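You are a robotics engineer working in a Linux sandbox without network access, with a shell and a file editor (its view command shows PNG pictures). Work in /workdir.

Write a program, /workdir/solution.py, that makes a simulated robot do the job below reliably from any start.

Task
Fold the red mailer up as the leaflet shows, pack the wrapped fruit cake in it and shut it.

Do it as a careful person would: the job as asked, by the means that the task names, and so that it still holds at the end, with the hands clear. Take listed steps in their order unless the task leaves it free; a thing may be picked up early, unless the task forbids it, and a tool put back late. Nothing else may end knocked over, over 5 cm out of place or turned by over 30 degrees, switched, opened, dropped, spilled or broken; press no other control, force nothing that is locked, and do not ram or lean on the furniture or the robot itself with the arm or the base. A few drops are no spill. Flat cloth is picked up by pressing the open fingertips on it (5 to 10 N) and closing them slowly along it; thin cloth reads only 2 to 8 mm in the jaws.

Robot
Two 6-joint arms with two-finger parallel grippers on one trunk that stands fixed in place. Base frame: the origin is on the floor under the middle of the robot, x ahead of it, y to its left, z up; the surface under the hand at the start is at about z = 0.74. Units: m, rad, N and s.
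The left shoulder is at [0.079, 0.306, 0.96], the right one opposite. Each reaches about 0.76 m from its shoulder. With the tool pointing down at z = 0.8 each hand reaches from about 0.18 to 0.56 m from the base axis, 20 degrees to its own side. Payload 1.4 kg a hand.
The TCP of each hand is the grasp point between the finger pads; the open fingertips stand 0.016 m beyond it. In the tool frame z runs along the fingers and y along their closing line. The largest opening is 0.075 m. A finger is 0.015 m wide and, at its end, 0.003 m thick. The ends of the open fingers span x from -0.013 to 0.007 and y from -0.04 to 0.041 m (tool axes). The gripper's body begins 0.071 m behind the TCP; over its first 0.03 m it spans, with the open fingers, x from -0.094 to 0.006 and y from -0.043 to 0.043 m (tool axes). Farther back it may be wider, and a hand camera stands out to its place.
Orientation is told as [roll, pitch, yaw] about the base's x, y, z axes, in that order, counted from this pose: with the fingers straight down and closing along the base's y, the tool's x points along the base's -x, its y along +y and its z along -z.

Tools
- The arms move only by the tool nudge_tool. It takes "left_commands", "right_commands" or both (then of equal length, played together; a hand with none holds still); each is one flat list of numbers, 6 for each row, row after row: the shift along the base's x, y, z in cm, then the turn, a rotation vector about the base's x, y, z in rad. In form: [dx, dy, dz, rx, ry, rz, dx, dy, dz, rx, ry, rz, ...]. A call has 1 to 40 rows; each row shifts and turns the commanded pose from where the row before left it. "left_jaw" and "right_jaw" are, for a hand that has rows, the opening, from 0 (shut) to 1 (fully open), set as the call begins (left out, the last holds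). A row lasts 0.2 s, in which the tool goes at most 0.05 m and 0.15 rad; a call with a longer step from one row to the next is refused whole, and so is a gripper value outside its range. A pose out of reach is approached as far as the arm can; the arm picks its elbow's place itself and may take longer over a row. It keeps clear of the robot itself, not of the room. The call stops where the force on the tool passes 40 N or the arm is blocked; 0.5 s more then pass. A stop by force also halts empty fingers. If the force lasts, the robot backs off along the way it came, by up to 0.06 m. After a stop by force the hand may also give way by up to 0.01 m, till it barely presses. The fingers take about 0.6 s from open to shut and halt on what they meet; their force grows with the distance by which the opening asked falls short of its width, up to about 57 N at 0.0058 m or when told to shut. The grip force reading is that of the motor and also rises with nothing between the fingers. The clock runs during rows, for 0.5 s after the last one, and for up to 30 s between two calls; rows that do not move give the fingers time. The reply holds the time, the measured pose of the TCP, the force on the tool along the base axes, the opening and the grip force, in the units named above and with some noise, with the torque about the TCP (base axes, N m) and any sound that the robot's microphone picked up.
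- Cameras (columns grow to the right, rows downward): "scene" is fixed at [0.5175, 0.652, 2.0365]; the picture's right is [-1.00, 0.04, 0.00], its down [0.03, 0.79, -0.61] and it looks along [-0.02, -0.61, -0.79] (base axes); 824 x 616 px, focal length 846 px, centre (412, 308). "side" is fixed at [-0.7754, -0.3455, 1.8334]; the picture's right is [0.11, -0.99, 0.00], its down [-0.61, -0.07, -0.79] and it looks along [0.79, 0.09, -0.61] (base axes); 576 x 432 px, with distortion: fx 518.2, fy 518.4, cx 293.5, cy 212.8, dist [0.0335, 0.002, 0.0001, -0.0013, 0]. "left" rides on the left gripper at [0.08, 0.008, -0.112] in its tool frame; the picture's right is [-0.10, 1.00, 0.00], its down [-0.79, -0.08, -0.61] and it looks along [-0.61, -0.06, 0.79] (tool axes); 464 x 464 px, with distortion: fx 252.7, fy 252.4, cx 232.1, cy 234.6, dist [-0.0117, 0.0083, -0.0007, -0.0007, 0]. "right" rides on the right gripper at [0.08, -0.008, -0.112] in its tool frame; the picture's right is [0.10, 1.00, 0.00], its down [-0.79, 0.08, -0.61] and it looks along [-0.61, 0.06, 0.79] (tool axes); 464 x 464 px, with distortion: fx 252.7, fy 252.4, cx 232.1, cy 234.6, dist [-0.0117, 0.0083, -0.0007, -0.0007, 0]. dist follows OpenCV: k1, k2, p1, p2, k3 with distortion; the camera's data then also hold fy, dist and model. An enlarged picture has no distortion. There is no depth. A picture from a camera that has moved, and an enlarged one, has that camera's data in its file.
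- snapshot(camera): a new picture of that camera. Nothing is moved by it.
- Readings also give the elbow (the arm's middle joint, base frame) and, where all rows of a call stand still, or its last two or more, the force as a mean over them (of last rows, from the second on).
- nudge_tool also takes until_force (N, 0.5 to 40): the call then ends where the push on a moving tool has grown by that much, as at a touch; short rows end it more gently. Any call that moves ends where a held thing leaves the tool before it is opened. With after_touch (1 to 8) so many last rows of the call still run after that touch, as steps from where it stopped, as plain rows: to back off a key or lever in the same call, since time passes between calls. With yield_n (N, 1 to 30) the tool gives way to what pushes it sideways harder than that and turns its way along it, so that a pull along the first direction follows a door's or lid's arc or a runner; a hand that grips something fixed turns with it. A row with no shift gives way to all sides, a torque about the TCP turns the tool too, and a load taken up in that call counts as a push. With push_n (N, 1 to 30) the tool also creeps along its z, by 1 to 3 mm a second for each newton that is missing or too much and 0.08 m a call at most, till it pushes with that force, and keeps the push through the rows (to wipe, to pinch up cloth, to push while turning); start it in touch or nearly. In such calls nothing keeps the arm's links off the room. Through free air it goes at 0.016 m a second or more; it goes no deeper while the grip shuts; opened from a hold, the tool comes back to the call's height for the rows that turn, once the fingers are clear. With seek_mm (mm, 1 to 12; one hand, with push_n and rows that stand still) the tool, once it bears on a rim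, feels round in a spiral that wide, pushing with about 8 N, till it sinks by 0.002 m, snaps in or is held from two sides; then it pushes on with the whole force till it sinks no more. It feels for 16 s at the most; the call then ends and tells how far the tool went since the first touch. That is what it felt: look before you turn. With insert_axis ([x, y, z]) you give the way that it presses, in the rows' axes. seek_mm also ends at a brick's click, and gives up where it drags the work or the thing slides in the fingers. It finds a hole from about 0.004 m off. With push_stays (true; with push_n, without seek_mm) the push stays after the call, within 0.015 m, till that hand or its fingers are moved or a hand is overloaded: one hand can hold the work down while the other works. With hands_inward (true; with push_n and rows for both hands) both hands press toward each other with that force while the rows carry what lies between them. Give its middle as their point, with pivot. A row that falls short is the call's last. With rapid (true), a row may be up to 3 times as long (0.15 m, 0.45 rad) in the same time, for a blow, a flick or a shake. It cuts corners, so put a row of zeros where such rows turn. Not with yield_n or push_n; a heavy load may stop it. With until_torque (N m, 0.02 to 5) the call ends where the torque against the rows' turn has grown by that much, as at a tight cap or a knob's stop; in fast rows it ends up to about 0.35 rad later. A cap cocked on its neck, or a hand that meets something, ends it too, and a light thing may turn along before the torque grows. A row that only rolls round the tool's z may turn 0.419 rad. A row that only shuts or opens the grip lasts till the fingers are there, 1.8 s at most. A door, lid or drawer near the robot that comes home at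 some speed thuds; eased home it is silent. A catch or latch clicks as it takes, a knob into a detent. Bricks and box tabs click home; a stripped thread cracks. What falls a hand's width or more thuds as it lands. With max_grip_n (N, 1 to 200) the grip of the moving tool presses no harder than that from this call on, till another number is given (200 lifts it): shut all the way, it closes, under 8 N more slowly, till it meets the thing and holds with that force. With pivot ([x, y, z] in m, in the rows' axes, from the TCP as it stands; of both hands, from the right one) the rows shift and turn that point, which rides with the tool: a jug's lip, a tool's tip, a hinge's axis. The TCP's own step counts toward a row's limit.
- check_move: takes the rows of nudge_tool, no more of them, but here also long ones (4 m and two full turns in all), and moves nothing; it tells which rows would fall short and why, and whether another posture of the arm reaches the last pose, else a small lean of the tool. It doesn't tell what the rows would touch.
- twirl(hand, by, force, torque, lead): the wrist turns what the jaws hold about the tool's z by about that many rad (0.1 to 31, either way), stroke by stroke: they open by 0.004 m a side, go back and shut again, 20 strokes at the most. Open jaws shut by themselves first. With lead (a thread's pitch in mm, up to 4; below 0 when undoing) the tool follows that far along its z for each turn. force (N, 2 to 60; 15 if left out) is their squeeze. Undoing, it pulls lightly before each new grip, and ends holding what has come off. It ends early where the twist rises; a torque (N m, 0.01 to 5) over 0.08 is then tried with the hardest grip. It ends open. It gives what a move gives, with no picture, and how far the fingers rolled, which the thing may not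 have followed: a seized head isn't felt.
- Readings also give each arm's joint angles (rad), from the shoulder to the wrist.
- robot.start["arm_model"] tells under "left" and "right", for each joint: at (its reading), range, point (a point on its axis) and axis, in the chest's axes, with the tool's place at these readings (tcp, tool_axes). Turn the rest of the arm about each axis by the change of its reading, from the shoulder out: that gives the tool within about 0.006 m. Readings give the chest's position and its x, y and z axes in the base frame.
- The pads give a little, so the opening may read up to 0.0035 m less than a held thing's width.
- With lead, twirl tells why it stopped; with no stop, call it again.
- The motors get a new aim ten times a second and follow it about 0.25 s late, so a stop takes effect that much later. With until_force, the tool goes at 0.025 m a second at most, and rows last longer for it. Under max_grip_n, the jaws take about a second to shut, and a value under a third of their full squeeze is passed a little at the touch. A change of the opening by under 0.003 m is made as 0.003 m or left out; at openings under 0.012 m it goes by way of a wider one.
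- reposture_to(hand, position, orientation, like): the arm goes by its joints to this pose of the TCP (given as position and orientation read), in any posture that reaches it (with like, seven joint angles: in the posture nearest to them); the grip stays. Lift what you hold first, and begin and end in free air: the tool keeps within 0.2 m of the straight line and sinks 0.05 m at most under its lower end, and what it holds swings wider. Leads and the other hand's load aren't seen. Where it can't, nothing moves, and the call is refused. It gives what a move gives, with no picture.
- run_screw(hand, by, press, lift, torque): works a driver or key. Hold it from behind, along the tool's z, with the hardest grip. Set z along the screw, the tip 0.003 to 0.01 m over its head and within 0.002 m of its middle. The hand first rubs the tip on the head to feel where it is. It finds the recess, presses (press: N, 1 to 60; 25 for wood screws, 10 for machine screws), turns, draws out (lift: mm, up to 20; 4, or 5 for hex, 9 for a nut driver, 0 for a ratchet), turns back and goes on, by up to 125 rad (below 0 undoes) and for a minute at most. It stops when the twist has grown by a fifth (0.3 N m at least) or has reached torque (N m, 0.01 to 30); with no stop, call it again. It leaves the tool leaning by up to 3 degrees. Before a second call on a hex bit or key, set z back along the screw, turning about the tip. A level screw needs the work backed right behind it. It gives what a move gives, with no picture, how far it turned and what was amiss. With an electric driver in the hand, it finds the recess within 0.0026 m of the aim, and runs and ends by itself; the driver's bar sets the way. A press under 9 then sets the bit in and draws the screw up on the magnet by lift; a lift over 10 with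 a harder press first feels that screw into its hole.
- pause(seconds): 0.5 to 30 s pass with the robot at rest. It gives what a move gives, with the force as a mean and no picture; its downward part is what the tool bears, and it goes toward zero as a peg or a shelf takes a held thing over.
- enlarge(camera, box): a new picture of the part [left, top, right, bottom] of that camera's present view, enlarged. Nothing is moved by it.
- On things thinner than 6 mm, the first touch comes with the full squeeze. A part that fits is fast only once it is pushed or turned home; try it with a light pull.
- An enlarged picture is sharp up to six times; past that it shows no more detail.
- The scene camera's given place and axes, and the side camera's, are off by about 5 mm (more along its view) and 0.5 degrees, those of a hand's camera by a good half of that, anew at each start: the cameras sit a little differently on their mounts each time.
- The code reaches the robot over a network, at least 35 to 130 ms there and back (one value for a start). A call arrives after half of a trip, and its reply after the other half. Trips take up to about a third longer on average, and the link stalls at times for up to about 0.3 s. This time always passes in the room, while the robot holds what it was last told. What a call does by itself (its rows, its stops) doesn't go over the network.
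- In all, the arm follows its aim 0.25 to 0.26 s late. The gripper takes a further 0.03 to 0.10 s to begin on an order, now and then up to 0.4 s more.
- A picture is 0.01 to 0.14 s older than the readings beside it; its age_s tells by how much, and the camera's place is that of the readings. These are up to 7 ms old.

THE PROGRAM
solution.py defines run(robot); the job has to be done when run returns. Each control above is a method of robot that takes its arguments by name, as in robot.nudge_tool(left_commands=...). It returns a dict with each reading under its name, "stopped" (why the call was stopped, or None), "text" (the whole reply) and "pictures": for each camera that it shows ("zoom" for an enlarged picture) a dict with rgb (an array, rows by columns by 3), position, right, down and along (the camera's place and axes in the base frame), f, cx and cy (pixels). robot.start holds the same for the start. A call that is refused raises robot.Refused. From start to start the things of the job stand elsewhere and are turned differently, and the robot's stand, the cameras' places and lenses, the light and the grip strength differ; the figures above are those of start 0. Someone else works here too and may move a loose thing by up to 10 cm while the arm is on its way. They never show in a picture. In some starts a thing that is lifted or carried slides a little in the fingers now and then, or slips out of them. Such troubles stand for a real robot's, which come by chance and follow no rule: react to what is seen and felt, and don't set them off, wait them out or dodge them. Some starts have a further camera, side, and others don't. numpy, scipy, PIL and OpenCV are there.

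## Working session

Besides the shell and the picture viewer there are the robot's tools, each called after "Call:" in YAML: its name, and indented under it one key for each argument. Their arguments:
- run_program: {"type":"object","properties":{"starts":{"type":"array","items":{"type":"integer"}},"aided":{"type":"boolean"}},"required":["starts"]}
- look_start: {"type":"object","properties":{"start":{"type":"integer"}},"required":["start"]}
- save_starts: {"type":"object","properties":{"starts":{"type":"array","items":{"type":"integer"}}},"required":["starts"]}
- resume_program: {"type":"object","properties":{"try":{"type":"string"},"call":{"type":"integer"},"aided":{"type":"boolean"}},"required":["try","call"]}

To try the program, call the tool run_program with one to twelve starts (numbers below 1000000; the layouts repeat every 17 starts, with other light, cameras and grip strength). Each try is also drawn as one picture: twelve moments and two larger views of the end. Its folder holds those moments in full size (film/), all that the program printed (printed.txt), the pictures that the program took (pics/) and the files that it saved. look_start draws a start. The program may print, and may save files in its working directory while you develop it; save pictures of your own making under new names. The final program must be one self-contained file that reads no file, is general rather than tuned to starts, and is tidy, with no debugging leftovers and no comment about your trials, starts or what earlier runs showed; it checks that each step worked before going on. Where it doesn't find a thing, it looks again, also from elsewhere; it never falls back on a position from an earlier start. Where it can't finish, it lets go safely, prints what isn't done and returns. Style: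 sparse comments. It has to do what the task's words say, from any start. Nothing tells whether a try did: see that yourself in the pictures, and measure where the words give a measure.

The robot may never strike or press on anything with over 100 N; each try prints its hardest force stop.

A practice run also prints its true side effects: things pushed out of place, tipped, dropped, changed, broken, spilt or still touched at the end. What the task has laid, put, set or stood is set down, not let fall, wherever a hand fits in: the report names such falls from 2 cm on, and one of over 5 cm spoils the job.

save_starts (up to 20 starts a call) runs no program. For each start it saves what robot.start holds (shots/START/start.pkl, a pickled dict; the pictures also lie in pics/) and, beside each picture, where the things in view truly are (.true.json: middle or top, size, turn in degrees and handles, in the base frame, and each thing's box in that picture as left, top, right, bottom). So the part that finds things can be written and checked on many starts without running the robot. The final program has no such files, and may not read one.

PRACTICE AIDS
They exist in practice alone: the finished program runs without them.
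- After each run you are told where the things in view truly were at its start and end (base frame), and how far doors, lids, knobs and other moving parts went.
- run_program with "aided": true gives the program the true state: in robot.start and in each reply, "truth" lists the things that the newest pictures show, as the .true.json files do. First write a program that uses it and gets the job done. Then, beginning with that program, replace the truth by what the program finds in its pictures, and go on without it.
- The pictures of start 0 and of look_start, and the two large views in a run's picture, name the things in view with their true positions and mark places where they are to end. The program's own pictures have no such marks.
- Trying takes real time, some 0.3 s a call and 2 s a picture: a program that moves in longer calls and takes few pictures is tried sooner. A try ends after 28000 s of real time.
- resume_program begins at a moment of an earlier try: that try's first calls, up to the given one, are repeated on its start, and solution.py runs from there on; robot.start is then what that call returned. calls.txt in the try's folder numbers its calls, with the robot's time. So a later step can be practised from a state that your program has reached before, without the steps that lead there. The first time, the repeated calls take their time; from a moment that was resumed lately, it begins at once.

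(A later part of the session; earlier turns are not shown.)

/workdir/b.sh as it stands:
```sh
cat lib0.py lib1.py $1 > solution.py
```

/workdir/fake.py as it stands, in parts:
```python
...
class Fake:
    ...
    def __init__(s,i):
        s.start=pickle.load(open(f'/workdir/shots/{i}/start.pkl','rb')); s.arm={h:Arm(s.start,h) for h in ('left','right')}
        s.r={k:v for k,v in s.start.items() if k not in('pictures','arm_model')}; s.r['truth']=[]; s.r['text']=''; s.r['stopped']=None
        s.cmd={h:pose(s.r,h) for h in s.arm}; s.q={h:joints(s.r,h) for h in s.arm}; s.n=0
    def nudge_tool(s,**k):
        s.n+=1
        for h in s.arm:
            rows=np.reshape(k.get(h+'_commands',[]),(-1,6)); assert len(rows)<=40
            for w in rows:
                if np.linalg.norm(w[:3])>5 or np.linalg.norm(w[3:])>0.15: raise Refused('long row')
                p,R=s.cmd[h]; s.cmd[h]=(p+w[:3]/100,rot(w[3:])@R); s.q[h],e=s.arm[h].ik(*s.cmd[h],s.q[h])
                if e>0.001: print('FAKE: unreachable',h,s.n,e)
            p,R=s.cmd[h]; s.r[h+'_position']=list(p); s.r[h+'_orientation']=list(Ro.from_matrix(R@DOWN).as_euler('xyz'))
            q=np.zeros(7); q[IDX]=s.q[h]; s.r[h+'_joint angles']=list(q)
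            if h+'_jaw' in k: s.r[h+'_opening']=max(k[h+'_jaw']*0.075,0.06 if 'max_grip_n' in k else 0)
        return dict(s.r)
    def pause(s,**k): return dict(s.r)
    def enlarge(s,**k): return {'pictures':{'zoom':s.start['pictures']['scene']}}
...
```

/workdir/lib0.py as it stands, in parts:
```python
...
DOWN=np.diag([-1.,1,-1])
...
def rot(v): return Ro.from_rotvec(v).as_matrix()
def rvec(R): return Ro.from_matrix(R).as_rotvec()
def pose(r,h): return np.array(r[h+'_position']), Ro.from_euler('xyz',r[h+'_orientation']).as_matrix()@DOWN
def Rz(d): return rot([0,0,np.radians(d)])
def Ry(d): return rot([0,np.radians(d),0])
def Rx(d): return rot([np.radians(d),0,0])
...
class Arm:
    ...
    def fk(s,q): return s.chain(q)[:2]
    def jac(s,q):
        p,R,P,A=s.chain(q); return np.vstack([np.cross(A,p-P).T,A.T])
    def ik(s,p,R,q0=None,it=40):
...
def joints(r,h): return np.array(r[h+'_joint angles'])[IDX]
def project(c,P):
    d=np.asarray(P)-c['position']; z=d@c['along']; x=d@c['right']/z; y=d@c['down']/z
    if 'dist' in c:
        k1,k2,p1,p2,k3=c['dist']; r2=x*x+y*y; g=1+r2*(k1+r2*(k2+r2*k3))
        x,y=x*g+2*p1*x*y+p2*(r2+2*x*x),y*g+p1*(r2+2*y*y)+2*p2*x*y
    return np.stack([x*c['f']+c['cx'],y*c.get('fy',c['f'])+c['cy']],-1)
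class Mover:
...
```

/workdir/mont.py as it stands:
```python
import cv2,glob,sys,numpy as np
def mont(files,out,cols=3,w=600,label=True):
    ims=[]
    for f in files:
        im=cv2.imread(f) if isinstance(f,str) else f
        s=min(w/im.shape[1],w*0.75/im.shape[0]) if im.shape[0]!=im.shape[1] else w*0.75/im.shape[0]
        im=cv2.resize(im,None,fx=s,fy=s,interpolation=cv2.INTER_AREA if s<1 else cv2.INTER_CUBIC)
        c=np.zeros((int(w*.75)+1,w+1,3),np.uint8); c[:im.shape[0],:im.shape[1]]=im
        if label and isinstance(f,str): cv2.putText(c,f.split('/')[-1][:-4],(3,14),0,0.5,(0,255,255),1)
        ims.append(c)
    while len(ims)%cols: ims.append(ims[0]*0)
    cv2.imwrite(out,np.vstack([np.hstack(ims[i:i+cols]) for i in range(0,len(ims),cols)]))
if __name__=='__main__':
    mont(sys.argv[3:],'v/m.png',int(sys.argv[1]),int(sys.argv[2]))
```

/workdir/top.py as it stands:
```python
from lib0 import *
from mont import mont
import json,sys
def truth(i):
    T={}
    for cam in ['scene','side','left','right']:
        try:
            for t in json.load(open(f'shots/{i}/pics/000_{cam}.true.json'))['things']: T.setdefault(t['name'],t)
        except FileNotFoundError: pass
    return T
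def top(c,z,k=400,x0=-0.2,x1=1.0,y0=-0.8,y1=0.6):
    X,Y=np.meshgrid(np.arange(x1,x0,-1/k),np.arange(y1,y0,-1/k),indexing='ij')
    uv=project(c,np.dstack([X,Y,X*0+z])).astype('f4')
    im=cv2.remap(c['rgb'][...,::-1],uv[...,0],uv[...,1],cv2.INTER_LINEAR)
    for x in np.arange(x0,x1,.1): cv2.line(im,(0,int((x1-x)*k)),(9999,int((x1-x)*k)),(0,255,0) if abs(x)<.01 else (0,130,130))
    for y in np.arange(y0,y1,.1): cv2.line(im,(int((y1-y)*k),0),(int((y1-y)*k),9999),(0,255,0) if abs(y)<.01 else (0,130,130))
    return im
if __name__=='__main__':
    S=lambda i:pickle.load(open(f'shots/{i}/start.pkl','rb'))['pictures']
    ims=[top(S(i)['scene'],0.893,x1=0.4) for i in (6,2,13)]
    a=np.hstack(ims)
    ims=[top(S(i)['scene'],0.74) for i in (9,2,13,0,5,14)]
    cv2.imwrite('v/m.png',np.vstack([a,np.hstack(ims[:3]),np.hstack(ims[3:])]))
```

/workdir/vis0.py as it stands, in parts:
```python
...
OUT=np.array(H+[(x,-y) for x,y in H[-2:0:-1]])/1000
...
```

```bash
cd /workdir; cat > lib1.py <<'E'
LOG=[]
DQ={'right':np.radians([-0.6,1.2,-1.5,2.2,1.4,-1.4]),'left':np.radians([0,-0.8,1.8,-1.8,-0.3,4.2])}
KJ=np.array([250,300,350,22,14,10.])
SH={'red mailer ':'','right ':'R','left ':'L','front ':'f','back ':'b',' wall':'W','wall':'W','outer':'o','inner':'i',' ':''}
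def short(n):
    for a,b in SH.items(): n=n.replace(a,b)
    return n
def wr(F,at=(0,0,0)):
    F=np.array(F,float); return np.r_[F,np.cross(np.array(at)/1000,F)]
class Rig(Mover):
    def __init__(s,robot,cen,psi,start=None):
        Mover.__init__(s,robot); s.st=start or robot.start; s.arm={h:Arm(s.st,h) for h in DQ}; s.c=np.r_[cen,0.74]; s.B=Rz(psi); s.at={h:(*s.tip(h),np.zeros(6)) for h in DQ}
    def rebase(s,cen=None,psi=None):
        if cen is None:
            t=[t for t in s.r.get('truth',[]) if t['name']=='red mailer']
            if not t: return
            cen,psi=t[0]['centre'][:2],t[0]['yaw']+90
        c,B=np.r_[cen,0.74],Rz(psi); Q=B.T@s.B
        s.at={h:(Q@p+B.T@(s.c-c)*1000,Q@R,np.r_[Q@W[:3],Q@W[3:]]) for h,(p,R,W) in s.at.items()}; s.c,s.B=c,B
    def tip(s,h):
        q=joints(s.r,h); p,R=s.arm[h].fk(q+DQ[h]); p0,R0=s.arm[h].fk(q); p=p+pose(s.r,h)[0]-p0
        return s.B.T@(p+R[:,2]*0.016-s.c)*1000,s.B.T@R
    def tocmd(s,h,p,R,W,q):
        R=s.B@R; q,e=s.arm[h].ik(s.c+s.B@np.array(p)/1000-R[:,2]*0.016,R,q)
        if e>0.002: print('IK',h,np.round(p),round(e,4),np.round(q,2)); raise RuntimeError('ik')
        F=s.B@W[:3]; tau=s.arm[h].jac(q).T@np.r_[F,s.B@W[3:]+np.cross(R[:,2]*0.016,F)]
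        return s.arm[h].fk(q-DQ[h]+tau/KJ),q
    def path(s,tag='',step=25,turn=7,hold=0,kw=None,df=5,**ways):
        kw=dict(kw or {}); rows={}
        for h,w in ways.items():
            q=joints(s.r,h); rows[h]=[]
            for p,R,*W in w:
                p0,R0,W0=s.at[h]; p=p0 if p is None else np.array(p,float); R=R0 if R is None else R; v=rvec(R@R0.T); W=np.r_[W[0],0,0,0][:6] if W else np.zeros(6)
                n=max(1,int(np.ceil(np.linalg.norm(p-p0)/step)),int(np.ceil(np.degrees(np.linalg.norm(v))/turn)),int(np.ceil(np.linalg.norm((W-W0)[:3])/df)))
                for k in range(1,n+1):
                    (a,A),q=s.tocmd(h,p0+(p-p0)*k/n,rot(v*k/n)@R0,W0+(W-W0)*k/n,q)
                    d,t=(a-s.cmd[h][0])*100,rvec(A@s.cmd[h][1].T); m=int(max(np.linalg.norm(d)/4.9,np.linalg.norm(t)/0.148))+1
                    rows[h]+=[[float(x)/m for x in np.r_[d,t]]]*m; s.cmd[h]=(a,A)
                s.at[h]=(p,R,W)
        n=max(map(len,rows.values()))+hold
        for i in range(0,n,40):
            for h in rows: kw[h+'_commands']=sum((rows[h]+[[0]*6]*n)[i:min(n,i+40)],[])
            s.r=s.robot.nudge_tool(**kw)
            if 'out of reach' in s.r['text']: s.say('CLAMP',ways); raise RuntimeError('clamp')
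            if s.r['stopped']:
                for h in rows: s.cmd[h]=pose(s.r,h); s.at[h]=(*s.tip(h),np.zeros(6))
                break
        LOG.append((dict(s.cmd),{k:v for k,v in s.r.items() if k!='pictures'},hold)); pickle.dump(LOG,open('log.pkl','wb'))
        if tag or s.r['stopped']: s.say(tag,ways)
    def say(s,tag,hs=('left','right')):
        o=tag
        for h in hs: o+=' %s%s e%s a%s F%s w%.1f/%.0f'%(h[0],f0(s.tip(h)[0]),f1(s.tip(h)[0]-s.at[h][0]),f0(np.degrees(rvec(s.tip(h)[1]@s.at[h][1].T))),f0(s.B.T@s.r.get(h+'_mean force',s.r[h+'_ft_force'])),s.r[h+'_opening']*1000,s.r[h+'_grasp_force'])
        for l in s.r['text'].split('\n'):
            if l and not l.startswith(('t:','left_','right_','left joints','right joints','chest','stops so','stopped')): o+=' <'+l[:100]+'>'
        print(o,(s.r['stopped'] or '')[:70],s.truth())
    def truth(s):
        o=''
        for t in s.r.get('truth',[]):
            if t['name']=='red mailer': o='box%s %d/%s '%(f0(s.B.T@(t['centre']-s.c)*1000),t['yaw']+90-np.degrees(np.arctan2(s.B[1,0],s.B[0,0])),t['tilt'])+o
            elif abs(t.get('now',0))>0.9: o+='%s=%d '%(short(t['name']),round(t['now']))
        return o
    def look(s,p=(0,0,30),w=260,cam='scene'):
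        u,v=project(s.st['pictures'][cam],s.c+s.B@np.array(p)/1000)
        return s.robot.enlarge(camera=cam,box=[int(u-w*2/3),int(v-w/2),int(u+w*2/3),int(v+w/2)])
def T(yaw,pitch=0,roll=0): return Rz(yaw)@Ry(-pitch)@Rx(roll)@DOWN
def f1(v): return '['+' '.join('%.1f'%x for x in v)+']'
def f0(v): return '['+' '.join('%d'%round(x) for x in v)+']'
E
cat > e8.py <<'E'
def run(robot):
    M=Rig(robot,[0.37,-0.065],-27)
    y=-25
    def PB(xa,za,w,tilt,P=0,share=1):
        d=Ry(tilt)@[-w/2-1.5,0,0]
        return (np.array([xa,y,za])+d,Ry(tilt)@T(90,0),wr((0,0,-P),-d*share))
    M.path(right=[((-60,-120,170),T(70,0))],kw=dict(right_jaw=1))
    M.path(right=[PB(-53,40,75,-2),PB(-53,10,75,-2)])
    M.path('down',right=[PB(-53,3,75,-2),PB(-53,3,75,-2,12,0.2)],step=1.5,hold=2)
    M.path('shut',right=[PB(-53,3,70,-2,14,0.5)],hold=8,kw=dict(right_jaw=0,max_grip_n=11))
    M.path('load',right=[PB(-53,3,M.r['right_opening']*1000,-1,24)],hold=2)
    for t in (4,8,14,20,28,36,45,55):
        M.path('t%d'%t,right=[PB(-53,3,M.r['right_opening']*1000,t,24)],turn=1.5,hold=2)
        if t in (20,45): M.look((-80,y,10),130)
    M.path('open',right=[PB(-53,3,75,55,10)],hold=5,kw=dict(right_jaw=1))
    M.path('up',right=[PB(-53,60,75,55)],hold=5)
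    robot.pause(seconds=10); M.path('10s',right=[PB(-53,60,75,55)],hold=5)
E
sh b.sh e8.py; python3 fake.py | tail -3
```

```text
t55 r[-43 -20 -17] e[27.6 4.9 -46.0] a[8 -9 7] F[0 0 -1] w60.0/0  
open r[-65 -24 16] e[10.6 1.5 -19.3] a[3 -4 3] F[0 0 -1] w75.0/0  
IK right [-75. -25.  54.] 0.0022 [ 0.52  1.15  1.11  1.54  0.82 -0.85]Traceback (most recent call last):
  File "/workdir/fake.py", line 27, in <module>
    runpy.run_path('/workdir/solution.py')['run'](Fake(int(sys.argv[1]) if sys.argv[1:] else 2))
    ~~~~~~~~~~~~~~~~~~~~~~~~~~~~~~~~~~~~~~~~~~~~~^^^^^^^^^^^^^^^^^^^^^^^^^^^^^^^^^^^^^^^^^^^^^^^
  File "/workdir/solution.py", line 142, in run
    M.path('up',right=[PB(-53,60,75,55)],hold=5)
    ~~~~~~^^^^^^^^^^^^^^^^^^^^^^^^^^^^^^^^^^^^^^
  File "/workdir/solution.py", line 95, in path
    (a,A),q=s.tocmd(h,p0+(p-p0)*k/n,rot(v*k/n)@R0,W0+(W-W0)*k/n,q)
            ~~~~~~~^^^^^^^^^^^^^^^^^^^^^^^^^^^^^^^^^^^^^^^^^^^^^^^
  File "/workdir/solution.py", line 84, in tocmd
    if e>0.002: print('IK',h,np.round(p),round(e,4),np.round(q,2)); raise RuntimeError('ik')
                                                                    ^^^^^^^^^^^^^^^^^^^^^^^^
RuntimeError: ik
```

Call:
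run_program:
  starts: [2]
  aided: true

```text
start 2: the program crashed; ended at 4 s after 2 calls; force stops 0; side effects: none; picture: runs/020_start2/film.png
truly, at the start (base frame, m): red mailer middle [0.37, -0.065, 0.741], turned -117.0 degrees; wrapped fruit cake middle [0.632, 0.167, 0.759], turned 20.0 degrees; red mailer inside top [0.374, -0.066, 0.743], turned -117.0 degrees; red mailer left front ear middle [0.35, 0.095, 0.741], turned to -0.0 degrees (shut 90.0, open 0.0); red mailer right outer wall middle [0.306, -0.189, 0.741], turned to 0.0 degrees (shut 90.0, open 0.0); red mailer right front ear middle [0.228, -0.14, 0.741], turned to -0.0 degrees (shut 90.0, open 0.0); red mailer right wall top middle [0.29, -0.22, 0.741], turned to 0.0 degrees (shut 90.0, open 0.0); red mailer front wall middle [0.288, -0.022, 0.741], turned to 0.0 degrees (shut 90.0, open 0.0); red mailer right inner wall middle [0.275, -0.25, 0.741], turned to 0.0 degrees (shut 90.0, open 0.0); red mailer right back ear middle [0.391, -0.224, 0.741], turned to 0.0 degrees (shut 90.0, open 0.0); red mailer left outer wall middle [0.435, 0.06, 0.741], turned to 0.0 degrees (shut 90.0, open 0.0); red mailer left wall top middle [0.451, 0.091, 0.741], turned to 0.0 degrees (shut 90.0, open 0.0); red mailer back wall middle [0.453, -0.107, 0.741], turned to -0.0 degrees (shut 90.0, open 0.0); red mailer left inner wall middle [0.466, 0.121, 0.741], turned to 0.0 degrees (shut 90.0, open 0.0); red mailer right lid wing middle [0.48, -0.256, 0.741], turned to 0.0 degrees (shut 90.0, open 0.0); red mailer lid middle [0.534, -0.149, 0.741], turned to -0.0 degrees (shut 90.0, open 0.0)
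truly, at the end (base frame, m): red mailer middle [0.37, -0.065, 0.741], turned -117.0 degrees; wrapped fruit cake middle [0.632, 0.167, 0.759], turned 20.0 degrees; red mailer inside top [0.374, -0.066, 0.743], turned -117.0 degrees; red mailer front wall middle [0.288, -0.022, 0.741], turned to 0.0 degrees (shut 90.0, open 0.0); red mailer right front ear middle [0.228, -0.14, 0.741], turned to -0.0 degrees (shut 90.0, open 0.0); red mailer right outer wall middle [0.306, -0.189, 0.741], turned to 0.0 degrees (shut 90.0, open 0.0); red mailer right wall top middle [0.29, -0.22, 0.741], turned to 0.0 degrees (shut 90.0, open 0.0); red mailer left front ear middle [0.35, 0.095, 0.741], turned to -0.0 degrees (shut 90.0, open 0.0); red mailer back wall middle [0.453, -0.107, 0.741], turned to -0.0 degrees (shut 90.0, open 0.0); red mailer right inner wall middle [0.275, -0.25, 0.741], turned to 0.0 degrees (shut 90.0, open 0.0); red mailer right back ear middle [0.391, -0.224, 0.741], turned to 0.0 degrees (shut 90.0, open 0.0); red mailer left outer wall middle [0.435, 0.06, 0.741], turned to 0.0 degrees (shut 90.0, open 0.0); red mailer left wall top middle [0.451, 0.091, 0.741], turned to 0.0 degrees (shut 90.0, open 0.0); red mailer left back ear middle [0.513, 0.011, 0.741], turned to 0.0 degrees (shut 90.0, open 0.0); red mailer left inner wall middle [0.466, 0.121, 0.741], turned to 0.0 degrees (shut 90.0, open 0.0); red mailer lid middle [0.534, -0.149, 0.741], turned to -0.0 degrees (shut 90.0, open 0.0)
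truly, parts that move: red mailer left front ear turns from 90 (shut) to 0 (open) degrees: -0 at the start, -0 to -0 on the way, -0 at the end; red mailer right outer wall turns from 90 (shut) to 0 (open) degrees: 0 at the start, 0 to 0 on the way, 0 at the end; red mailer right front ear turns from 90 (shut) to 0 (open) degrees: -0 at the start, -0 to -0 on the way, -0 at the end; red mailer right wall top turns from 90 (shut) to 0 (open) degrees: 0 at the start, 0 to 0 on the way, 0 at the end; red mailer front wall turns from 90 (shut) to 0 (open) degrees: 0 at the start, 0 to 0 on the way, 0 at the end; red mailer right inner wall turns from 90 (shut) to 0 (open) degrees: 0 at the start, 0 to 0 on the way, 0 at the end; red mailer right back ear turns from 90 (shut) to 0 (open) degrees: 0 at the start, 0 to 0 on the way, 0 at the end; red mailer left outer wall turns from 90 (shut) to 0 (open) degrees: 0 at the start, 0 to 0 on the way, 0 at the end
CLAMP r[-89 -39 58] e[3.4 -13.9 49.4] a[0 0 -3] F[0 -2 -1] w75.0/0 <right hand out of reach, approached as far as the arm can: row 7 (row 7: the arm would meet the othe>  box[0 0 1] 0/0 
Traceback (most recent call last):
  File "solution.py", line 134, in run
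    M.path(right=[PB(-53,40,75,-2),PB(-53,10,75,-2)])
    ~~~~~~^^^^^^^^^^^^^^^^^^^^^^^^^^^^^^^^^^^^^^^^^^^
  File "solution.py", line 103, in path
    if 'out of reach' in s.r['text']: s.say('CLAMP',ways); raise RuntimeError('clamp')
                                                           ^^^^^^^^^^^^^^^^^^^^^^^^^^^
RuntimeError: clamp
```

```bash
cd /workdir; sed -i 's/M.path(right=\[((-60,-120,170),T(70,0))\],kw/M.path(left=[((-220,380,230),T(10,0))]); M.path(right=[((-60,-120,170),T(70,0))],kw/; s/(4,8,14,20,28,36,45,55)/(4,8,14,20,28,36,45)/; s/75,55/75,45/g' e8.py; sh b.sh e8.py; python3 fake.py | tail -3
```

```text
open r[-70 -23 16] e[10.2 2.3 -15.1] a[2 -3 2] F[0 0 -1] w75.0/0  
up r[-81 -25 88] e[-0.0 -0.0 -0.0] a[0 0 0] F[0 0 -1] w75.0/0  
10s r[-81 -25 88] e[0.0 0.0 -0.0] a[0 0 0] F[0 0 -1] w75.0/0  
```

Call:
run_program:
  starts: [2]
  aided: true

```text
start 2: the program ran to its end; ended at 45 s after 19 calls; force stops 0; side effects: none; picture: runs/021_start2/film.png
truly, at the start (base frame, m): red mailer middle [0.37, -0.065, 0.741], turned -117.0 degrees; wrapped fruit cake middle [0.632, 0.167, 0.759], turned 20.0 degrees; red mailer inside top [0.374, -0.066, 0.743], turned -117.0 degrees; red mailer left front ear middle [0.35, 0.095, 0.741], turned to -0.0 degrees (shut 90.0, open 0.0); red mailer right outer wall middle [0.306, -0.189, 0.741], turned to 0.0 degrees (shut 90.0, open 0.0); red mailer right front ear middle [0.228, -0.14, 0.741], turned to -0.0 degrees (shut 90.0, open 0.0); red mailer right wall top middle [0.29, -0.22, 0.741], turned to 0.0 degrees (shut 90.0, open 0.0); red mailer front wall middle [0.288, -0.022, 0.741], turned to 0.0 degrees (shut 90.0, open 0.0); red mailer right inner wall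 middle [0.275, -0.25, 0.741], turned to 0.0 degrees (shut 90.0, open 0.0); red mailer right back ear middle [0.391, -0.224, 0.741], turned to 0.0 degrees (shut 90.0, open 0.0); red mailer left outer wall middle [0.435, 0.06, 0.741], turned to 0.0 degrees (shut 90.0, open 0.0); red mailer left wall top middle [0.451, 0.091, 0.741], turned to 0.0 degrees (shut 90.0, open 0.0); red mailer back wall middle [0.453, -0.107, 0.741], turned to -0.0 degrees (shut 90.0, open 0.0); red mailer left inner wall middle [0.466, 0.121, 0.741], turned to 0.0 degrees (shut 90.0, open 0.0); red mailer right lid wing middle [0.48, -0.256, 0.741], turned to 0.0 degrees (shut 90.0, open 0.0); red mailer lid middle [0.534, -0.149, 0.741], turned to -0.0 degrees (shut 90.0, open 0.0)
truly, at the end (base frame, m): red mailer middle [0.381, -0.067, 0.742], turned -117.0 degrees; wrapped fruit cake middle [0.632, 0.167, 0.759], turned 20.0 degrees; red mailer inside top [0.385, -0.069, 0.743], turned -117.0 degrees; red mailer front wall middle [0.3, -0.026, 0.751], turned to 16.8 degrees (shut 90.0, open 0.0); red mailer right front ear middle [0.241, -0.144, 0.75], turned to 0.0 degrees (shut 90.0, open 0.0); red mailer right outer wall middle [0.318, -0.192, 0.742], turned to -0.0 degrees (shut 90.0, open 0.0); red mailer left front ear middle [0.36, 0.092, 0.75], turned to -0.0 degrees (shut 90.0, open 0.0); red mailer right wall top middle [0.303, -0.223, 0.742], turned to 0.0 degrees (shut 90.0, open 0.0); red mailer back wall middle [0.465, -0.109, 0.742], turned to -0.0 degrees (shut 90.0, open 0.0); red mailer left outer wall middle [0.445, 0.058, 0.742], turned to 0.0 degrees (shut 90.0, open 0.0); red mailer right back ear middle [0.404, -0.226, 0.742], turned to 0.0 degrees (shut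 90.0, open 0.0); red mailer right inner wall middle [0.287, -0.254, 0.742], turned to 0.0 degrees (shut 90.0, open 0.0); red mailer left wall top middle [0.46, 0.089, 0.742], turned to -0.0 degrees (shut 90.0, open 0.0); red mailer left back ear middle [0.523, 0.01, 0.742], turned to 0.0 degrees (shut 90.0, open 0.0); red mailer left inner wall middle [0.476, 0.12, 0.742], turned to -0.0 degrees (shut 90.0, open 0.0); red mailer lid middle [0.546, -0.15, 0.741], turned to 0.0 degrees (shut 90.0, open 0.0)
truly, parts that move: red mailer left front ear turns from 90 (shut) to 0 (open) degrees: -0 at the start, -0 to -0 on the way, -0 at the end; red mailer right outer wall turns from 90 (shut) to 0 (open) degrees: 0 at the start, 0 to 0.1 on the way, -0 at the end; red mailer right front ear turns from 90 (shut) to 0 (open) degrees: -0 at the start, -0 to -0 on the way, 0 at the end; red mailer right wall top turns from 90 (shut) to 0 (open) degrees: 0 at the start, 0 to 0 on the way, 0 at the end; red mailer front wall turns from 90 (shut) to 0 (open) degrees: 0 at the start, 0 to 38.7 on the way, 16.8 at the end; red mailer right inner wall turns from 90 (shut) to 0 (open) degrees: 0 at the start, 0 to 0 on the way, 0 at the end; red mailer right back ear turns from 90 (shut) to 0 (open) degrees: 0 at the start, 0 to 0 on the way, 0 at the end; red mailer left outer wall turns from 90 (shut) to 0 (open) degrees: 0 at the start, 0 to 0.2 on the way, 0 at the end
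down r[-92 -25 0] e[-0.4 0.1 -1.9] a[0 0 0] F[-1 -1 7] w75.0/0  box[0 0 1] 0/0 
shut r[-93 -25 0] e[-3.4 -0.2 -1.9] a[0 1 0] F[-1 0 10] w64.3/6  box[1 0 2] 0/0 fW=1 
load r[-95 -26 0] e[-7.9 -1.0 -2.9] a[0 2 -1] F[-2 2 21] w60.6/8  box[1 0 2] 0/0 fW=3 
t4 r[-93 -26 2] e[-8.5 -0.9 -3.0] a[0 2 0] F[-2 2 20] w60.6/8  box[1 0 2] 0/0 fW=8 
t8 r[-92 -26 4] e[-7.4 -1.2 -3.0] a[0 2 -1] F[-3 1 19] w60.5/8  box[1 0 1] 0/0 fW=12 
t14 r[-90 -27 7] e[-6.2 -1.8 -3.3] a[0 2 0] F[-3 0 17] w60.5/7  box[1 0 1] 0/0 fW=18 
t20 r[-88 -27 10] e[-5.5 -2.3 -3.6] a[0 1 0] F[-3 2 16] w59.5/7  box[1 0 1] 0/0 fW=23 
t28 r[-86 -28 14] e[-5.2 -3.3 -4.0] a[-1 1 0] F[-5 0 13] w59.4/7  box[2 1 1] 0/0 fW=31 
t36 r[-83 -29 16] e[-4.4 -4.3 -5.1] a[-1 1 0] F[-5 0 13] w59.4/7  box[2 1 1] 0/0 fW=39 
t45 r[-80 -32 21] e[0.0 0.0 0.0] a[0 0 0] F[-4 -1 11] w43.0/0 stopped in row 9 (right hand): the held thing left the tool; the comma box[4 2 2] 0/0 fW=17 
open r[-80 -30 25] e[0.1 -4.5 -5.5] a[0 0 1] F[-2 -1 5] w74.6/0  box[8 2 2] 0/0 fW=17 
up r[-75 -24 82] e[5.7 0.7 -5.4] a[1 -2 1] F[-1 -1 0] w75.0/0  box[11 3 2] 0/0 fW=17 
10s r[-75 -24 82] e[5.7 0.9 -5.4] a[1 -2 1] F[0 0 0] w75.0/0  box[11 3 2] 0/0 fW=17
```

```bash
cd /workdir
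cat > lay.py <<'E'
from top import *
from vis0 import OUT
ims=[]
for i in range(17):
    s=pickle.load(open(f'shots/{i}/start.pkl','rb')); T=truth(i); b=T['red mailer']; k=T.get('wrapped fruit cake')
    print(i,b['centre'][:2],b['yaw']+90,k and (k['centre'][:2],k['yaw']),np.round(s['left_position'],2),np.round(s['right_position'],2),s['pictures']['scene']['position'].round(2))
    im=top(s['pictures']['scene'],0.74,k=330,x0=0,x1=0.95,y0=-0.75,y1=0.45)
    for y in (0.3,-0.3): cv2.circle(im,(int((0.45-y)*330),int((0.95-0.06)*330)),int(0.48*330),(255,255,0),1)
    cv2.putText(im,str(i),(3,20),0,0.7,(0,255,255),2); ims.append(im)
ims+=[ims[0]*0]*3
cv2.imwrite('v/m.png',np.vstack([np.hstack(ims[i:i+5]) for i in range(0,20,5)]))
E
python3 lay.py
```

```text
0 [0.43, -0.214] -18.0 ([0.595, 0.074], 165.0) [0.3  0.4  0.97] [ 0.32 -0.24  1.  ] [0.52 0.65 2.04]
1 [0.358, -0.214] -53.0 ([0.609, -0.036], 161.0) [0.31 0.38 0.95] [ 0.28 -0.28  1.  ] [0.02 0.52 1.66]
2 [0.37, -0.065] -27.0 ([0.632, 0.167], 20.0) [0.31 0.12 0.99] [ 0.31 -0.13  0.99] [ 0.99 -0.08  1.66]
3 [0.341, -0.158] -76.0 ([0.635, 0.112], 115.0) [0.29 0.42 0.97] [ 0.35 -0.23  0.95] [-0.57 -0.21  1.51]
4 [0.393, -0.225] -47.0 ([0.688, -0.159], 73.0) [0.31 0.37 0.95] [ 0.35 -0.33  0.95] [0.44 0.64 1.47]
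5 [0.3, -0.205] -46.0 ([0.687, 0.044], -79.0) [0.3  0.38 0.95] [ 0.27 -0.28  1.02] [0.65 0.44 1.73]
6 [0.331, -0.074] -28.0 ([0.676, 0.014], -59.0) [0.35 0.49 0.95] [ 0.35 -0.19  0.95] [-0.94 -0.68  2.1 ]
7 [0.331, -0.106] -77.0 ([0.541, 0.062], 173.0) [0.28 0.43 1.  ] [ 0.29 -0.17  1.02] [0.3  0.54 1.68]
8 [0.315, -0.165] -41.0 ([0.61, 0.103], -93.0) [0.37 0.45 0.95] [ 0.28 -0.18  1.01] [0.5  0.9  1.83]
9 [0.348, -0.25] -14.0 ([0.607, 0.118], -55.0) [0.3  0.38 0.95] [ 0.29 -0.27  1.02] [0.69 0.42 1.68]
10 [0.37, -0.122] -16.0 ([0.666, 0.137], 6.0) [0.28 0.43 1.01] [ 0.3  -0.16  1.  ] [-0.66 -0.51  1.95]
11 [0.434, -0.155] -28.0 ([0.615, 0.187], 133.0) [0.28 0.43 1.  ] [ 0.33 -0.21  0.95] [ 0.23 -1.06  1.44]
12 [0.383, 0.039] -51.0 ([0.694, 0.006], -96.0) [0.3  0.14 1.01] [ 0.32 -0.1   0.95] [-0.67 -0.75  1.61]
13 [0.45, -0.054] -75.0 ([0.561, 0.253], -61.0) [0.32 0.54 0.95] [ 0.27 -0.45  1.02] [0.93 0.99 1.58]
14 [0.388, -0.013] -22.0 ([0.745, 0.204], -23.0) [0.31 0.54 0.95] [ 0.27 -0.44  0.98] [0.76 1.02 1.73]
15 [0.429, -0.088] -44.0 ([0.598, 0.229], 130.0) [0.27 0.46 1.  ] [ 0.26 -0.47  0.95] [0.48 0.65 1.57]
16 [0.302, -0.111] -35.0 ([0.535, 0.04], -85.0) [0.26 0.08 0.99] [ 0.29 -0.16  0.98] [-0.43 -0.34  1.59]
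```

View /workdir/v/m.png

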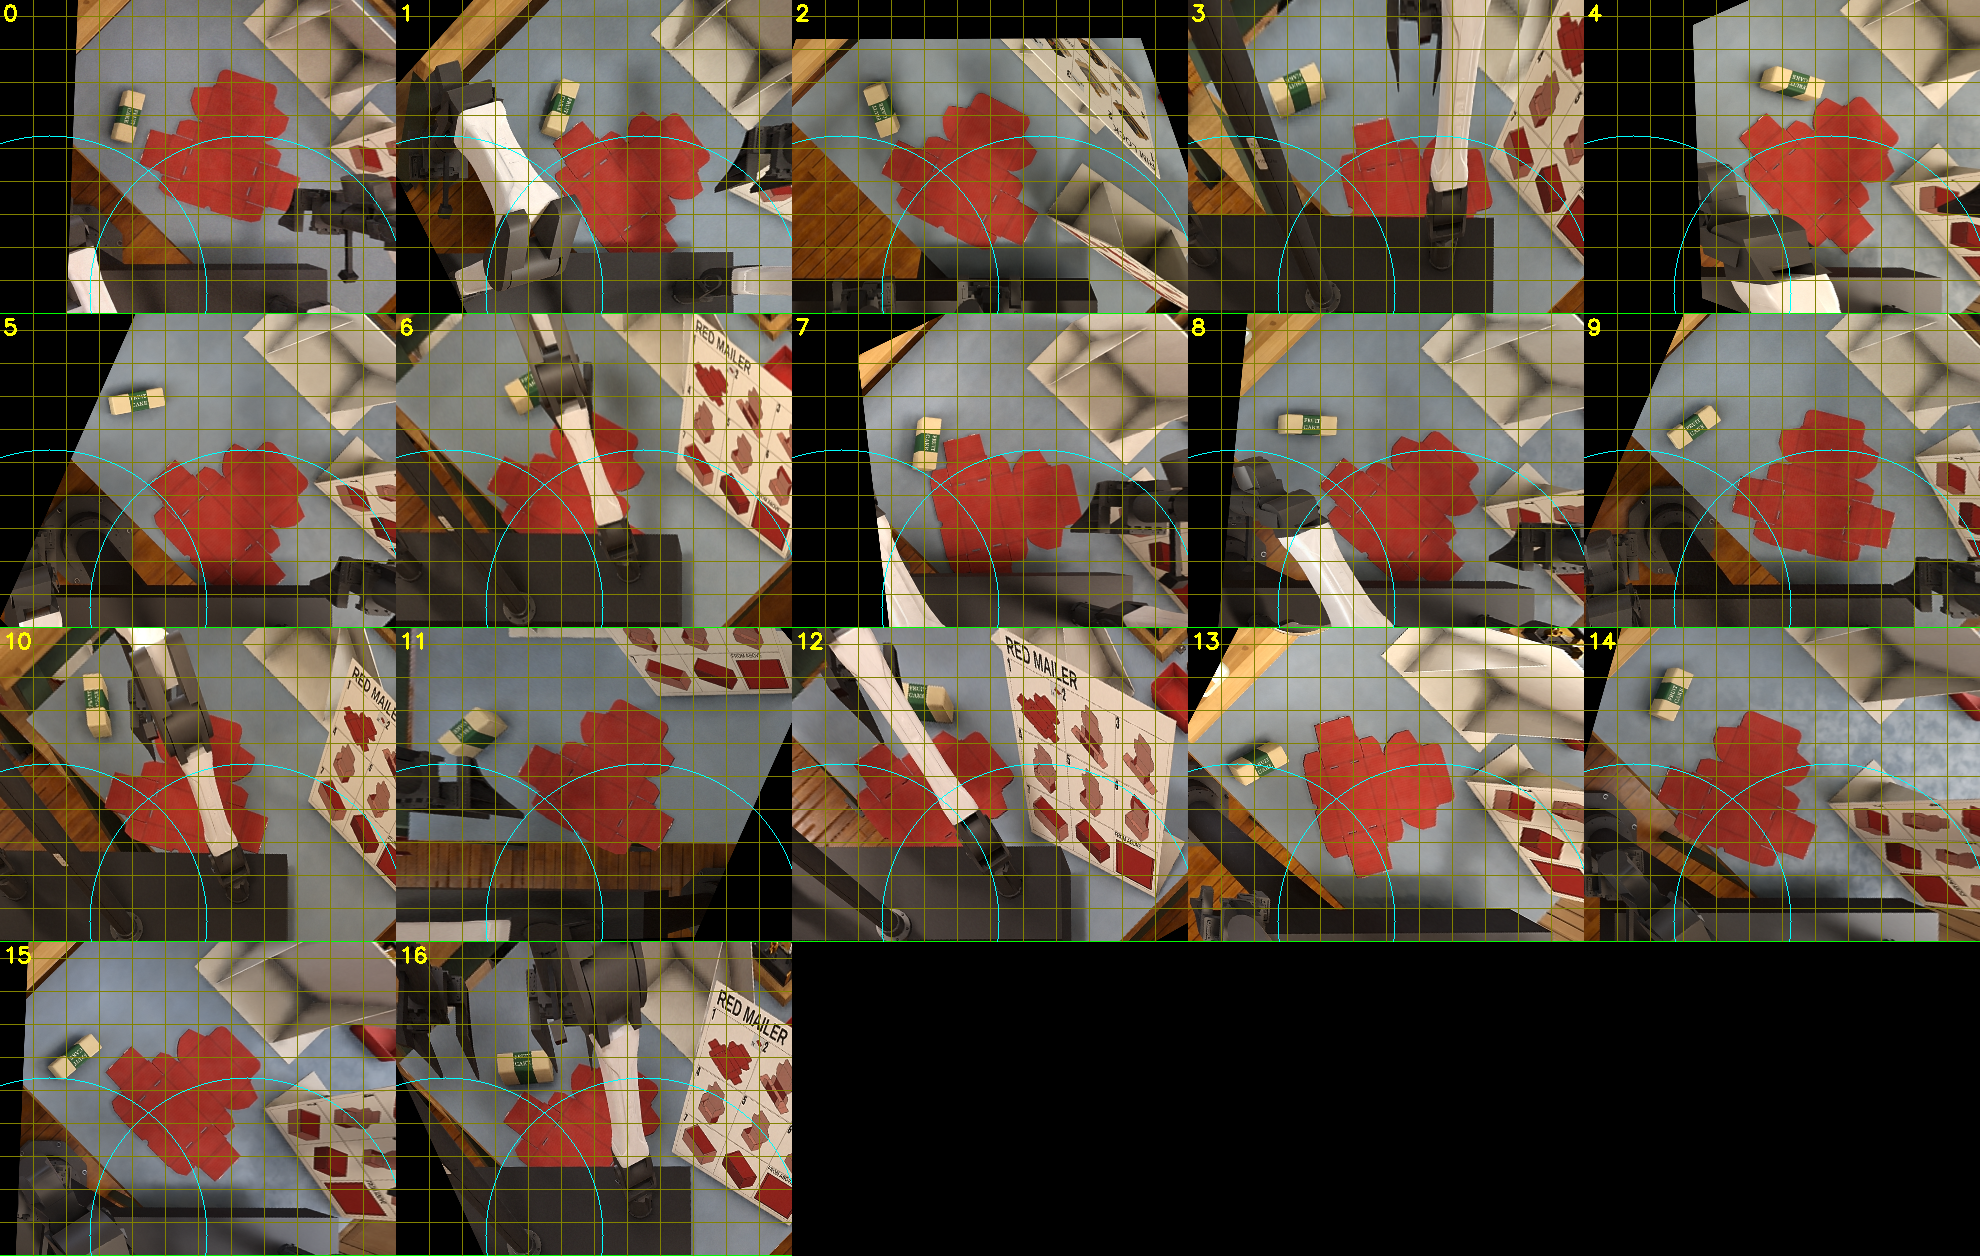

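```bash
cd /workdir
cat > e9.py <<'E'
def run(robot):
    M=Rig(robot,[0.37,-0.065],-27)
    y=-25
    def PB(xa,za,w,tilt,P=0,share=1):
        d=Ry(tilt)@[-w/2-1.5,0,0]
        return (np.array([xa,y,za])+d,Ry(tilt)@T(90,0),wr((0,0,-P),-d*share))
    W=lambda:M.r['right_opening']*1000
    M.path(left=[((-220,380,230),T(10,0))]); M.path(right=[((-60,-120,170),T(70,0))],kw=dict(right_jaw=1))
    M.path(right=[PB(-55,40,75,-2),PB(-55,10,75,-2)])
    M.path('down',right=[PB(-55,2,75,-2),PB(-55,2,75,-2,12,0.2)],step=1.5,hold=2)
    xa=-59
    for k in range(2):
        M.path('shut',right=[PB(xa,1,66,-2,18,0.6)],hold=6,kw=dict(right_jaw=0,max_grip_n=12))
        M.path('roll',right=[PB(xa,1,W(),-1,24),PB(xa,0,W(),20,24),PB(xa,-1,W(),40,24)],turn=3,hold=2)
        M.path('open',right=[PB(xa,-1,73,40,22)],hold=2,kw=dict(right_jaw=73/75))
        M.path('back',right=[PB(xa,1,73,-1,20)],turn=5,hold=2)
    M.path('shut',right=[PB(xa,1,55,0,18)],hold=6,kw=dict(right_jaw=0,max_grip_n=20))
    M.look((-80,y,10),130)
    M.path('more',right=[PB(xa,1,W(),10,18)],hold=4)
    M.path('more',right=[PB(xa,1,W(),10,12)],hold=4,kw=dict(right_jaw=0,max_grip_n=40))
    M.path('more',right=[PB(xa,1,W(),10,12)],hold=4)
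    M.look((-80,y,10),130)
    M.path('over',right=[PB(xa,1,W(),22,12)],hold=4)
    M.path('back',right=[PB(xa,1,W(),0,8)],hold=4)
    M.path('open',right=[PB(xa,5,W(),0,0)],hold=4,kw=dict(right_jaw=0.4))
    M.path('up',right=[PB(xa,90,W(),0,0)],hold=4)
E
sh b.sh e9.py; python3 fake.py | tail -3
```

```text
back r[-95 -24 -3] e[-4.1 0.9 -3.9] a[0 1 0] F[0 0 -1] w60.0/0  
open r[-91 -25 5] e[-0.0 -0.0 -0.0] a[0 0 0] F[0 0 -1] w30.0/0  
up r[-76 -25 90] e[-0.0 -0.0 -0.0] a[0 0 0] F[0 0 -1] w30.0/0  
```

Call:
run_program:
  starts: [2]
  aided: true

```text
start 2: the program ran to its end; ended at 47 s after 22 calls; force stops 1, the hardest at 40 N; side effects: none; picture: runs/022_start2/film.png
truly, at the start (base frame, m): red mailer middle [0.37, -0.065, 0.741], turned -117.0 degrees; wrapped fruit cake middle [0.632, 0.167, 0.759], turned 20.0 degrees; red mailer inside top [0.374, -0.066, 0.743], turned -117.0 degrees; red mailer left front ear middle [0.35, 0.095, 0.741], turned to -0.0 degrees (shut 90.0, open 0.0); red mailer right outer wall middle [0.306, -0.189, 0.741], turned to 0.0 degrees (shut 90.0, open 0.0); red mailer right front ear middle [0.228, -0.14, 0.741], turned to -0.0 degrees (shut 90.0, open 0.0); red mailer right wall top middle [0.29, -0.22, 0.741], turned to 0.0 degrees (shut 90.0, open 0.0); red mailer front wall middle [0.288, -0.022, 0.741], turned to 0.0 degrees (shut 90.0, open 0.0); red mailer right inner wall middle [0.275, -0.25, 0.741], turned to 0.0 degrees (shut 90.0, open 0.0); red mailer right back ear middle [0.391, -0.224, 0.741], turned to 0.0 degrees (shut 90.0, open 0.0); red mailer left outer wall middle [0.435, 0.06, 0.741], turned to 0.0 degrees (shut 90.0, open 0.0); red mailer left wall top middle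 [0.451, 0.091, 0.741], turned to 0.0 degrees (shut 90.0, open 0.0); red mailer back wall middle [0.453, -0.107, 0.741], turned to -0.0 degrees (shut 90.0, open 0.0); red mailer left inner wall middle [0.466, 0.121, 0.741], turned to 0.0 degrees (shut 90.0, open 0.0); red mailer right lid wing middle [0.48, -0.256, 0.741], turned to 0.0 degrees (shut 90.0, open 0.0); red mailer lid middle [0.534, -0.149, 0.741], turned to -0.0 degrees (shut 90.0, open 0.0)
truly, at the end (base frame, m): red mailer middle [0.384, -0.072, 0.742], turned -117.0 degrees; wrapped fruit cake middle [0.632, 0.167, 0.759], turned 20.0 degrees; red mailer inside top [0.388, -0.074, 0.743], turned -117.0 degrees; red mailer front wall middle [0.305, -0.031, 0.755], turned to 25.3 degrees (shut 90.0, open 0.0); red mailer right front ear middle [0.244, -0.149, 0.754], turned to 0.0 degrees (shut 90.0, open 0.0); red mailer right outer wall middle [0.32, -0.197, 0.742], turned to 0.1 degrees (shut 90.0, open 0.0); red mailer left front ear middle [0.366, 0.086, 0.754], turned to 0.0 degrees (shut 90.0, open 0.0); red mailer right wall top middle [0.304, -0.228, 0.742], turned to -0.0 degrees (shut 90.0, open 0.0); red mailer back wall middle [0.467, -0.115, 0.742], turned to -0.0 degrees (shut 90.0, open 0.0); red mailer left outer wall middle [0.449, 0.052, 0.742], turned to 0.1 degrees (shut 90.0, open 0.0); red mailer right inner wall middle [0.288, -0.258, 0.742], turned to -0.0 degrees (shut 90.0, open 0.0); red mailer right back ear middle [0.405, -0.232, 0.742], turned to 0.1 degrees (shut 90.0, open 0.0); red mailer left wall top middle [0.465, 0.083, 0.742], turned to -0.0 degrees (shut 90.0, open 0.0); red mailer left back ear middle [0.527, 0.003, 0.742], turned to 0.1 degrees (shut 90.0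, open 0.0); red mailer left inner wall middle [0.48, 0.113, 0.742], turned to -0.0 degrees (shut 90.0, open 0.0); red mailer lid middle [0.548, -0.157, 0.742], turned to -0.0 degrees (shut 90.0, open 0.0)
truly, parts that move: red mailer left front ear turns from 90 (shut) to 0 (open) degrees: -0 at the start, -0 to -0 on the way, 0 at the end; red mailer right outer wall turns from 90 (shut) to 0 (open) degrees: 0 at the start, 0 to 0.8 on the way, 0.1 at the end; red mailer right front ear turns from 90 (shut) to 0 (open) degrees: -0 at the start, -0 to -0 on the way, 0 at the end; red mailer right wall top turns from 90 (shut) to 0 (open) degrees: 0 at the start, -0.1 to 0 on the way, -0 at the end; red mailer front wall turns from 90 (shut) to 0 (open) degrees: 0 at the start, 0 to 56 on the way, 25.3 at the end; red mailer right inner wall turns from 90 (shut) to 0 (open) degrees: 0 at the start, -0.1 to 0 on the way, -0 at the end; red mailer right back ear turns from 90 (shut) to 0 (open) degrees: 0 at the start, 0 to 0.1 on the way, 0.1 at the end; red mailer left outer wall turns from 90 (shut) to 0 (open) degrees: 0 at the start, 0 to 0.3 on the way, 0.1 at the end
down r[-94 -25 -1] e[-0.4 0.0 -1.4] a[0 0 0] F[0 1 10] w75.0/0  box[0 0 1] 0/0 
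shut r[-94 -25 -2] e[-0.3 -0.4 -1.3] a[0 0 0] F[0 1 16] w68.6/10  box[-1 0 1] 0/0 
roll r[-79 -29 12] e[7.6 -3.9 -9.9] a[0 -2 2] F[2 1 17] w45.0/0  box[1 0 2] 0/0 fW=13 
open r[-89 -29 22] e[-1.0 -3.8 -1.8] a[0 1 1] F[2 2 19] w72.3/0  box[0 1 2] 0/0 fW=13 
back r[-101 -26 -1] e[-4.0 -0.5 -1.0] a[0 1 0] F[-1 2 21] w73.3/0  box[0 1 2] 0/0 fW=13 
shut r[-96 -25 -1] e[-2.3 -0.5 -1.2] a[0 0 0] F[-1 0 18] w60.2/13  box[-1 0 2] 0/0 fW=13 
roll r[-84 -30 16] e[-0.3 -5.1 -2.9] a[-1 0 1] F[-1 0 18] w57.6/9  box[-1 0 1] 0/0 fW=56 
open r[-90 -30 21] e[-2.3 -4.5 -2.0] a[0 1 1] F[1 1 17] w71.7/0  box[-1 0 2] 0/0 fW=24 
back r[-103 -27 -1] e[-5.6 -1.5 -0.9] a[0 1 0] F[-1 2 23] w72.5/0  box[-1 0 2] 0/0 fW=20 
shut r[-96 -26 3] e[0.0 0.0 0.0] a[0 0 0] F[-3 2 22] w57.1/4 stopped in row 5 (right hand): the force on the tool passed its limit  box[-2 1 2] 0/0 fW=20 
more r[-94 -27 5] e[-5.6 -2.3 -0.8] a[-1 1 0] F[-2 1 22] w57.0/4  box[-2 1 2] 0/0 fW=29 
more r[-96 -28 10] e[-7.5 -3.0 3.9] a[-1 2 0] F[-2 2 23] w46.1/34  box[-2 1 2] 0/0 fW=34 
more r[-95 -29 10] e[-12.2 -4.2 4.9] a[-1 3 0] F[-4 2 27] w45.8/32  box[-2 1 2] 0/0 fW=36 
over r[-91 -29 17] e[-9.5 -4.1 6.5] a[-1 3 0] F[-1 2 24] w45.4/30  box[-2 1 2] 0/0 fW=48 
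back r[-98 -28 6] e[-14.5 -3.4 4.9] a[0 4 -1] F[-6 3 26] w45.3/30  box[-1 0 2] 0/0 fW=27 
open r[-92 -29 12] e[-8.7 -4.3 7.2] a[-1 2 -1] F[-5 1 18] w33.8/22  box[7 -2 2] -1/0 fW=32 
up r[-78 -25 87] e[-0.6 0.0 -2.9] a[0 0 0] F[0 0 0] w29.8/0  box[16 0 2] 0/0 fW=25
```

```bash
cd /workdir; cat > e9.py <<'E'
def run(robot):
    M=Rig(robot,[0.37,-0.065],-27)
    y=-25
    def PB(xa,za,w,tilt,P=0,share=1):
        d=Ry(tilt)@[-w/2-1.5,0,0]
        return (np.array([xa,y,za])+d,Ry(tilt)@T(90,0),wr((0,0,-P),-d*share))
    W=lambda:M.r['right_opening']*1000
    M.path(left=[((-220,380,230),T(10,0))]); M.path(right=[((-60,-120,170),T(70,0))],kw=dict(right_jaw=1))
    M.path(right=[PB(-55,40,75,-2)])
    for k,top in enumerate((28,45,40,0)):
        M.path('down',right=[PB(-54,9,75,-2),PB(-54,2,75,-2),PB(-54,2,75,-2,12,0.2),PB(-54,1.5,75,-2,24,0.8 if k==0 else 1)],step=3,hold=1)
        M.path('shut',right=[PB(-54,1,(69,66,58,30)[k],-2,24,0.9)],hold=6,kw=dict(right_jaw=0,max_grip_n=9 if k<3 else 14))
        if W()<30 or k==3: break
        M.path('roll',right=[PB(-55,1,W(),-1,26),PB(-56,0,W(),top/2,26),PB(-56,-1,W(),top,26)],turn=3,hold=5)
        w=min(W()+14,75)
        M.path('open',right=[PB(-56,-1,w,top,20)],hold=2,kw=dict(right_jaw=w/75))
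        M.path('lift',right=[PB(-55,3,w,top),PB(-54,10,w,top)],hold=1)
        M.path(right=[PB(-54,12,75,-2)],kw=dict(right_jaw=1)); M.rebase()
    M.look((-80,y,10),130); xa=-57
    M.path('more',right=[PB(xa,1,W(),0,12)],hold=4,kw=dict(right_jaw=0,max_grip_n=40))
    M.path('more',right=[PB(xa,1,W(),0,12)],hold=4)
    for t in (22,):
        M.path('over',right=[PB(xa,1,W(),t,12)],hold=4)
        M.look((-80,y,10),130)
        M.path('back',right=[PB(xa,1,W(),0,8)],hold=4)
    M.path('open',right=[PB(xa,5,W(),0,0)],hold=4,kw=dict(right_jaw=0.4))
    M.path('up',right=[PB(xa,90,W(),0,0)],hold=4)
E
sh b.sh e9.py; python3 fake.py | tail -1
```

```text
up r[-74 -25 90] e[-0.0 -0.0 -0.0] a[0 0 0] F[0 0 -1] w30.0/0  
```

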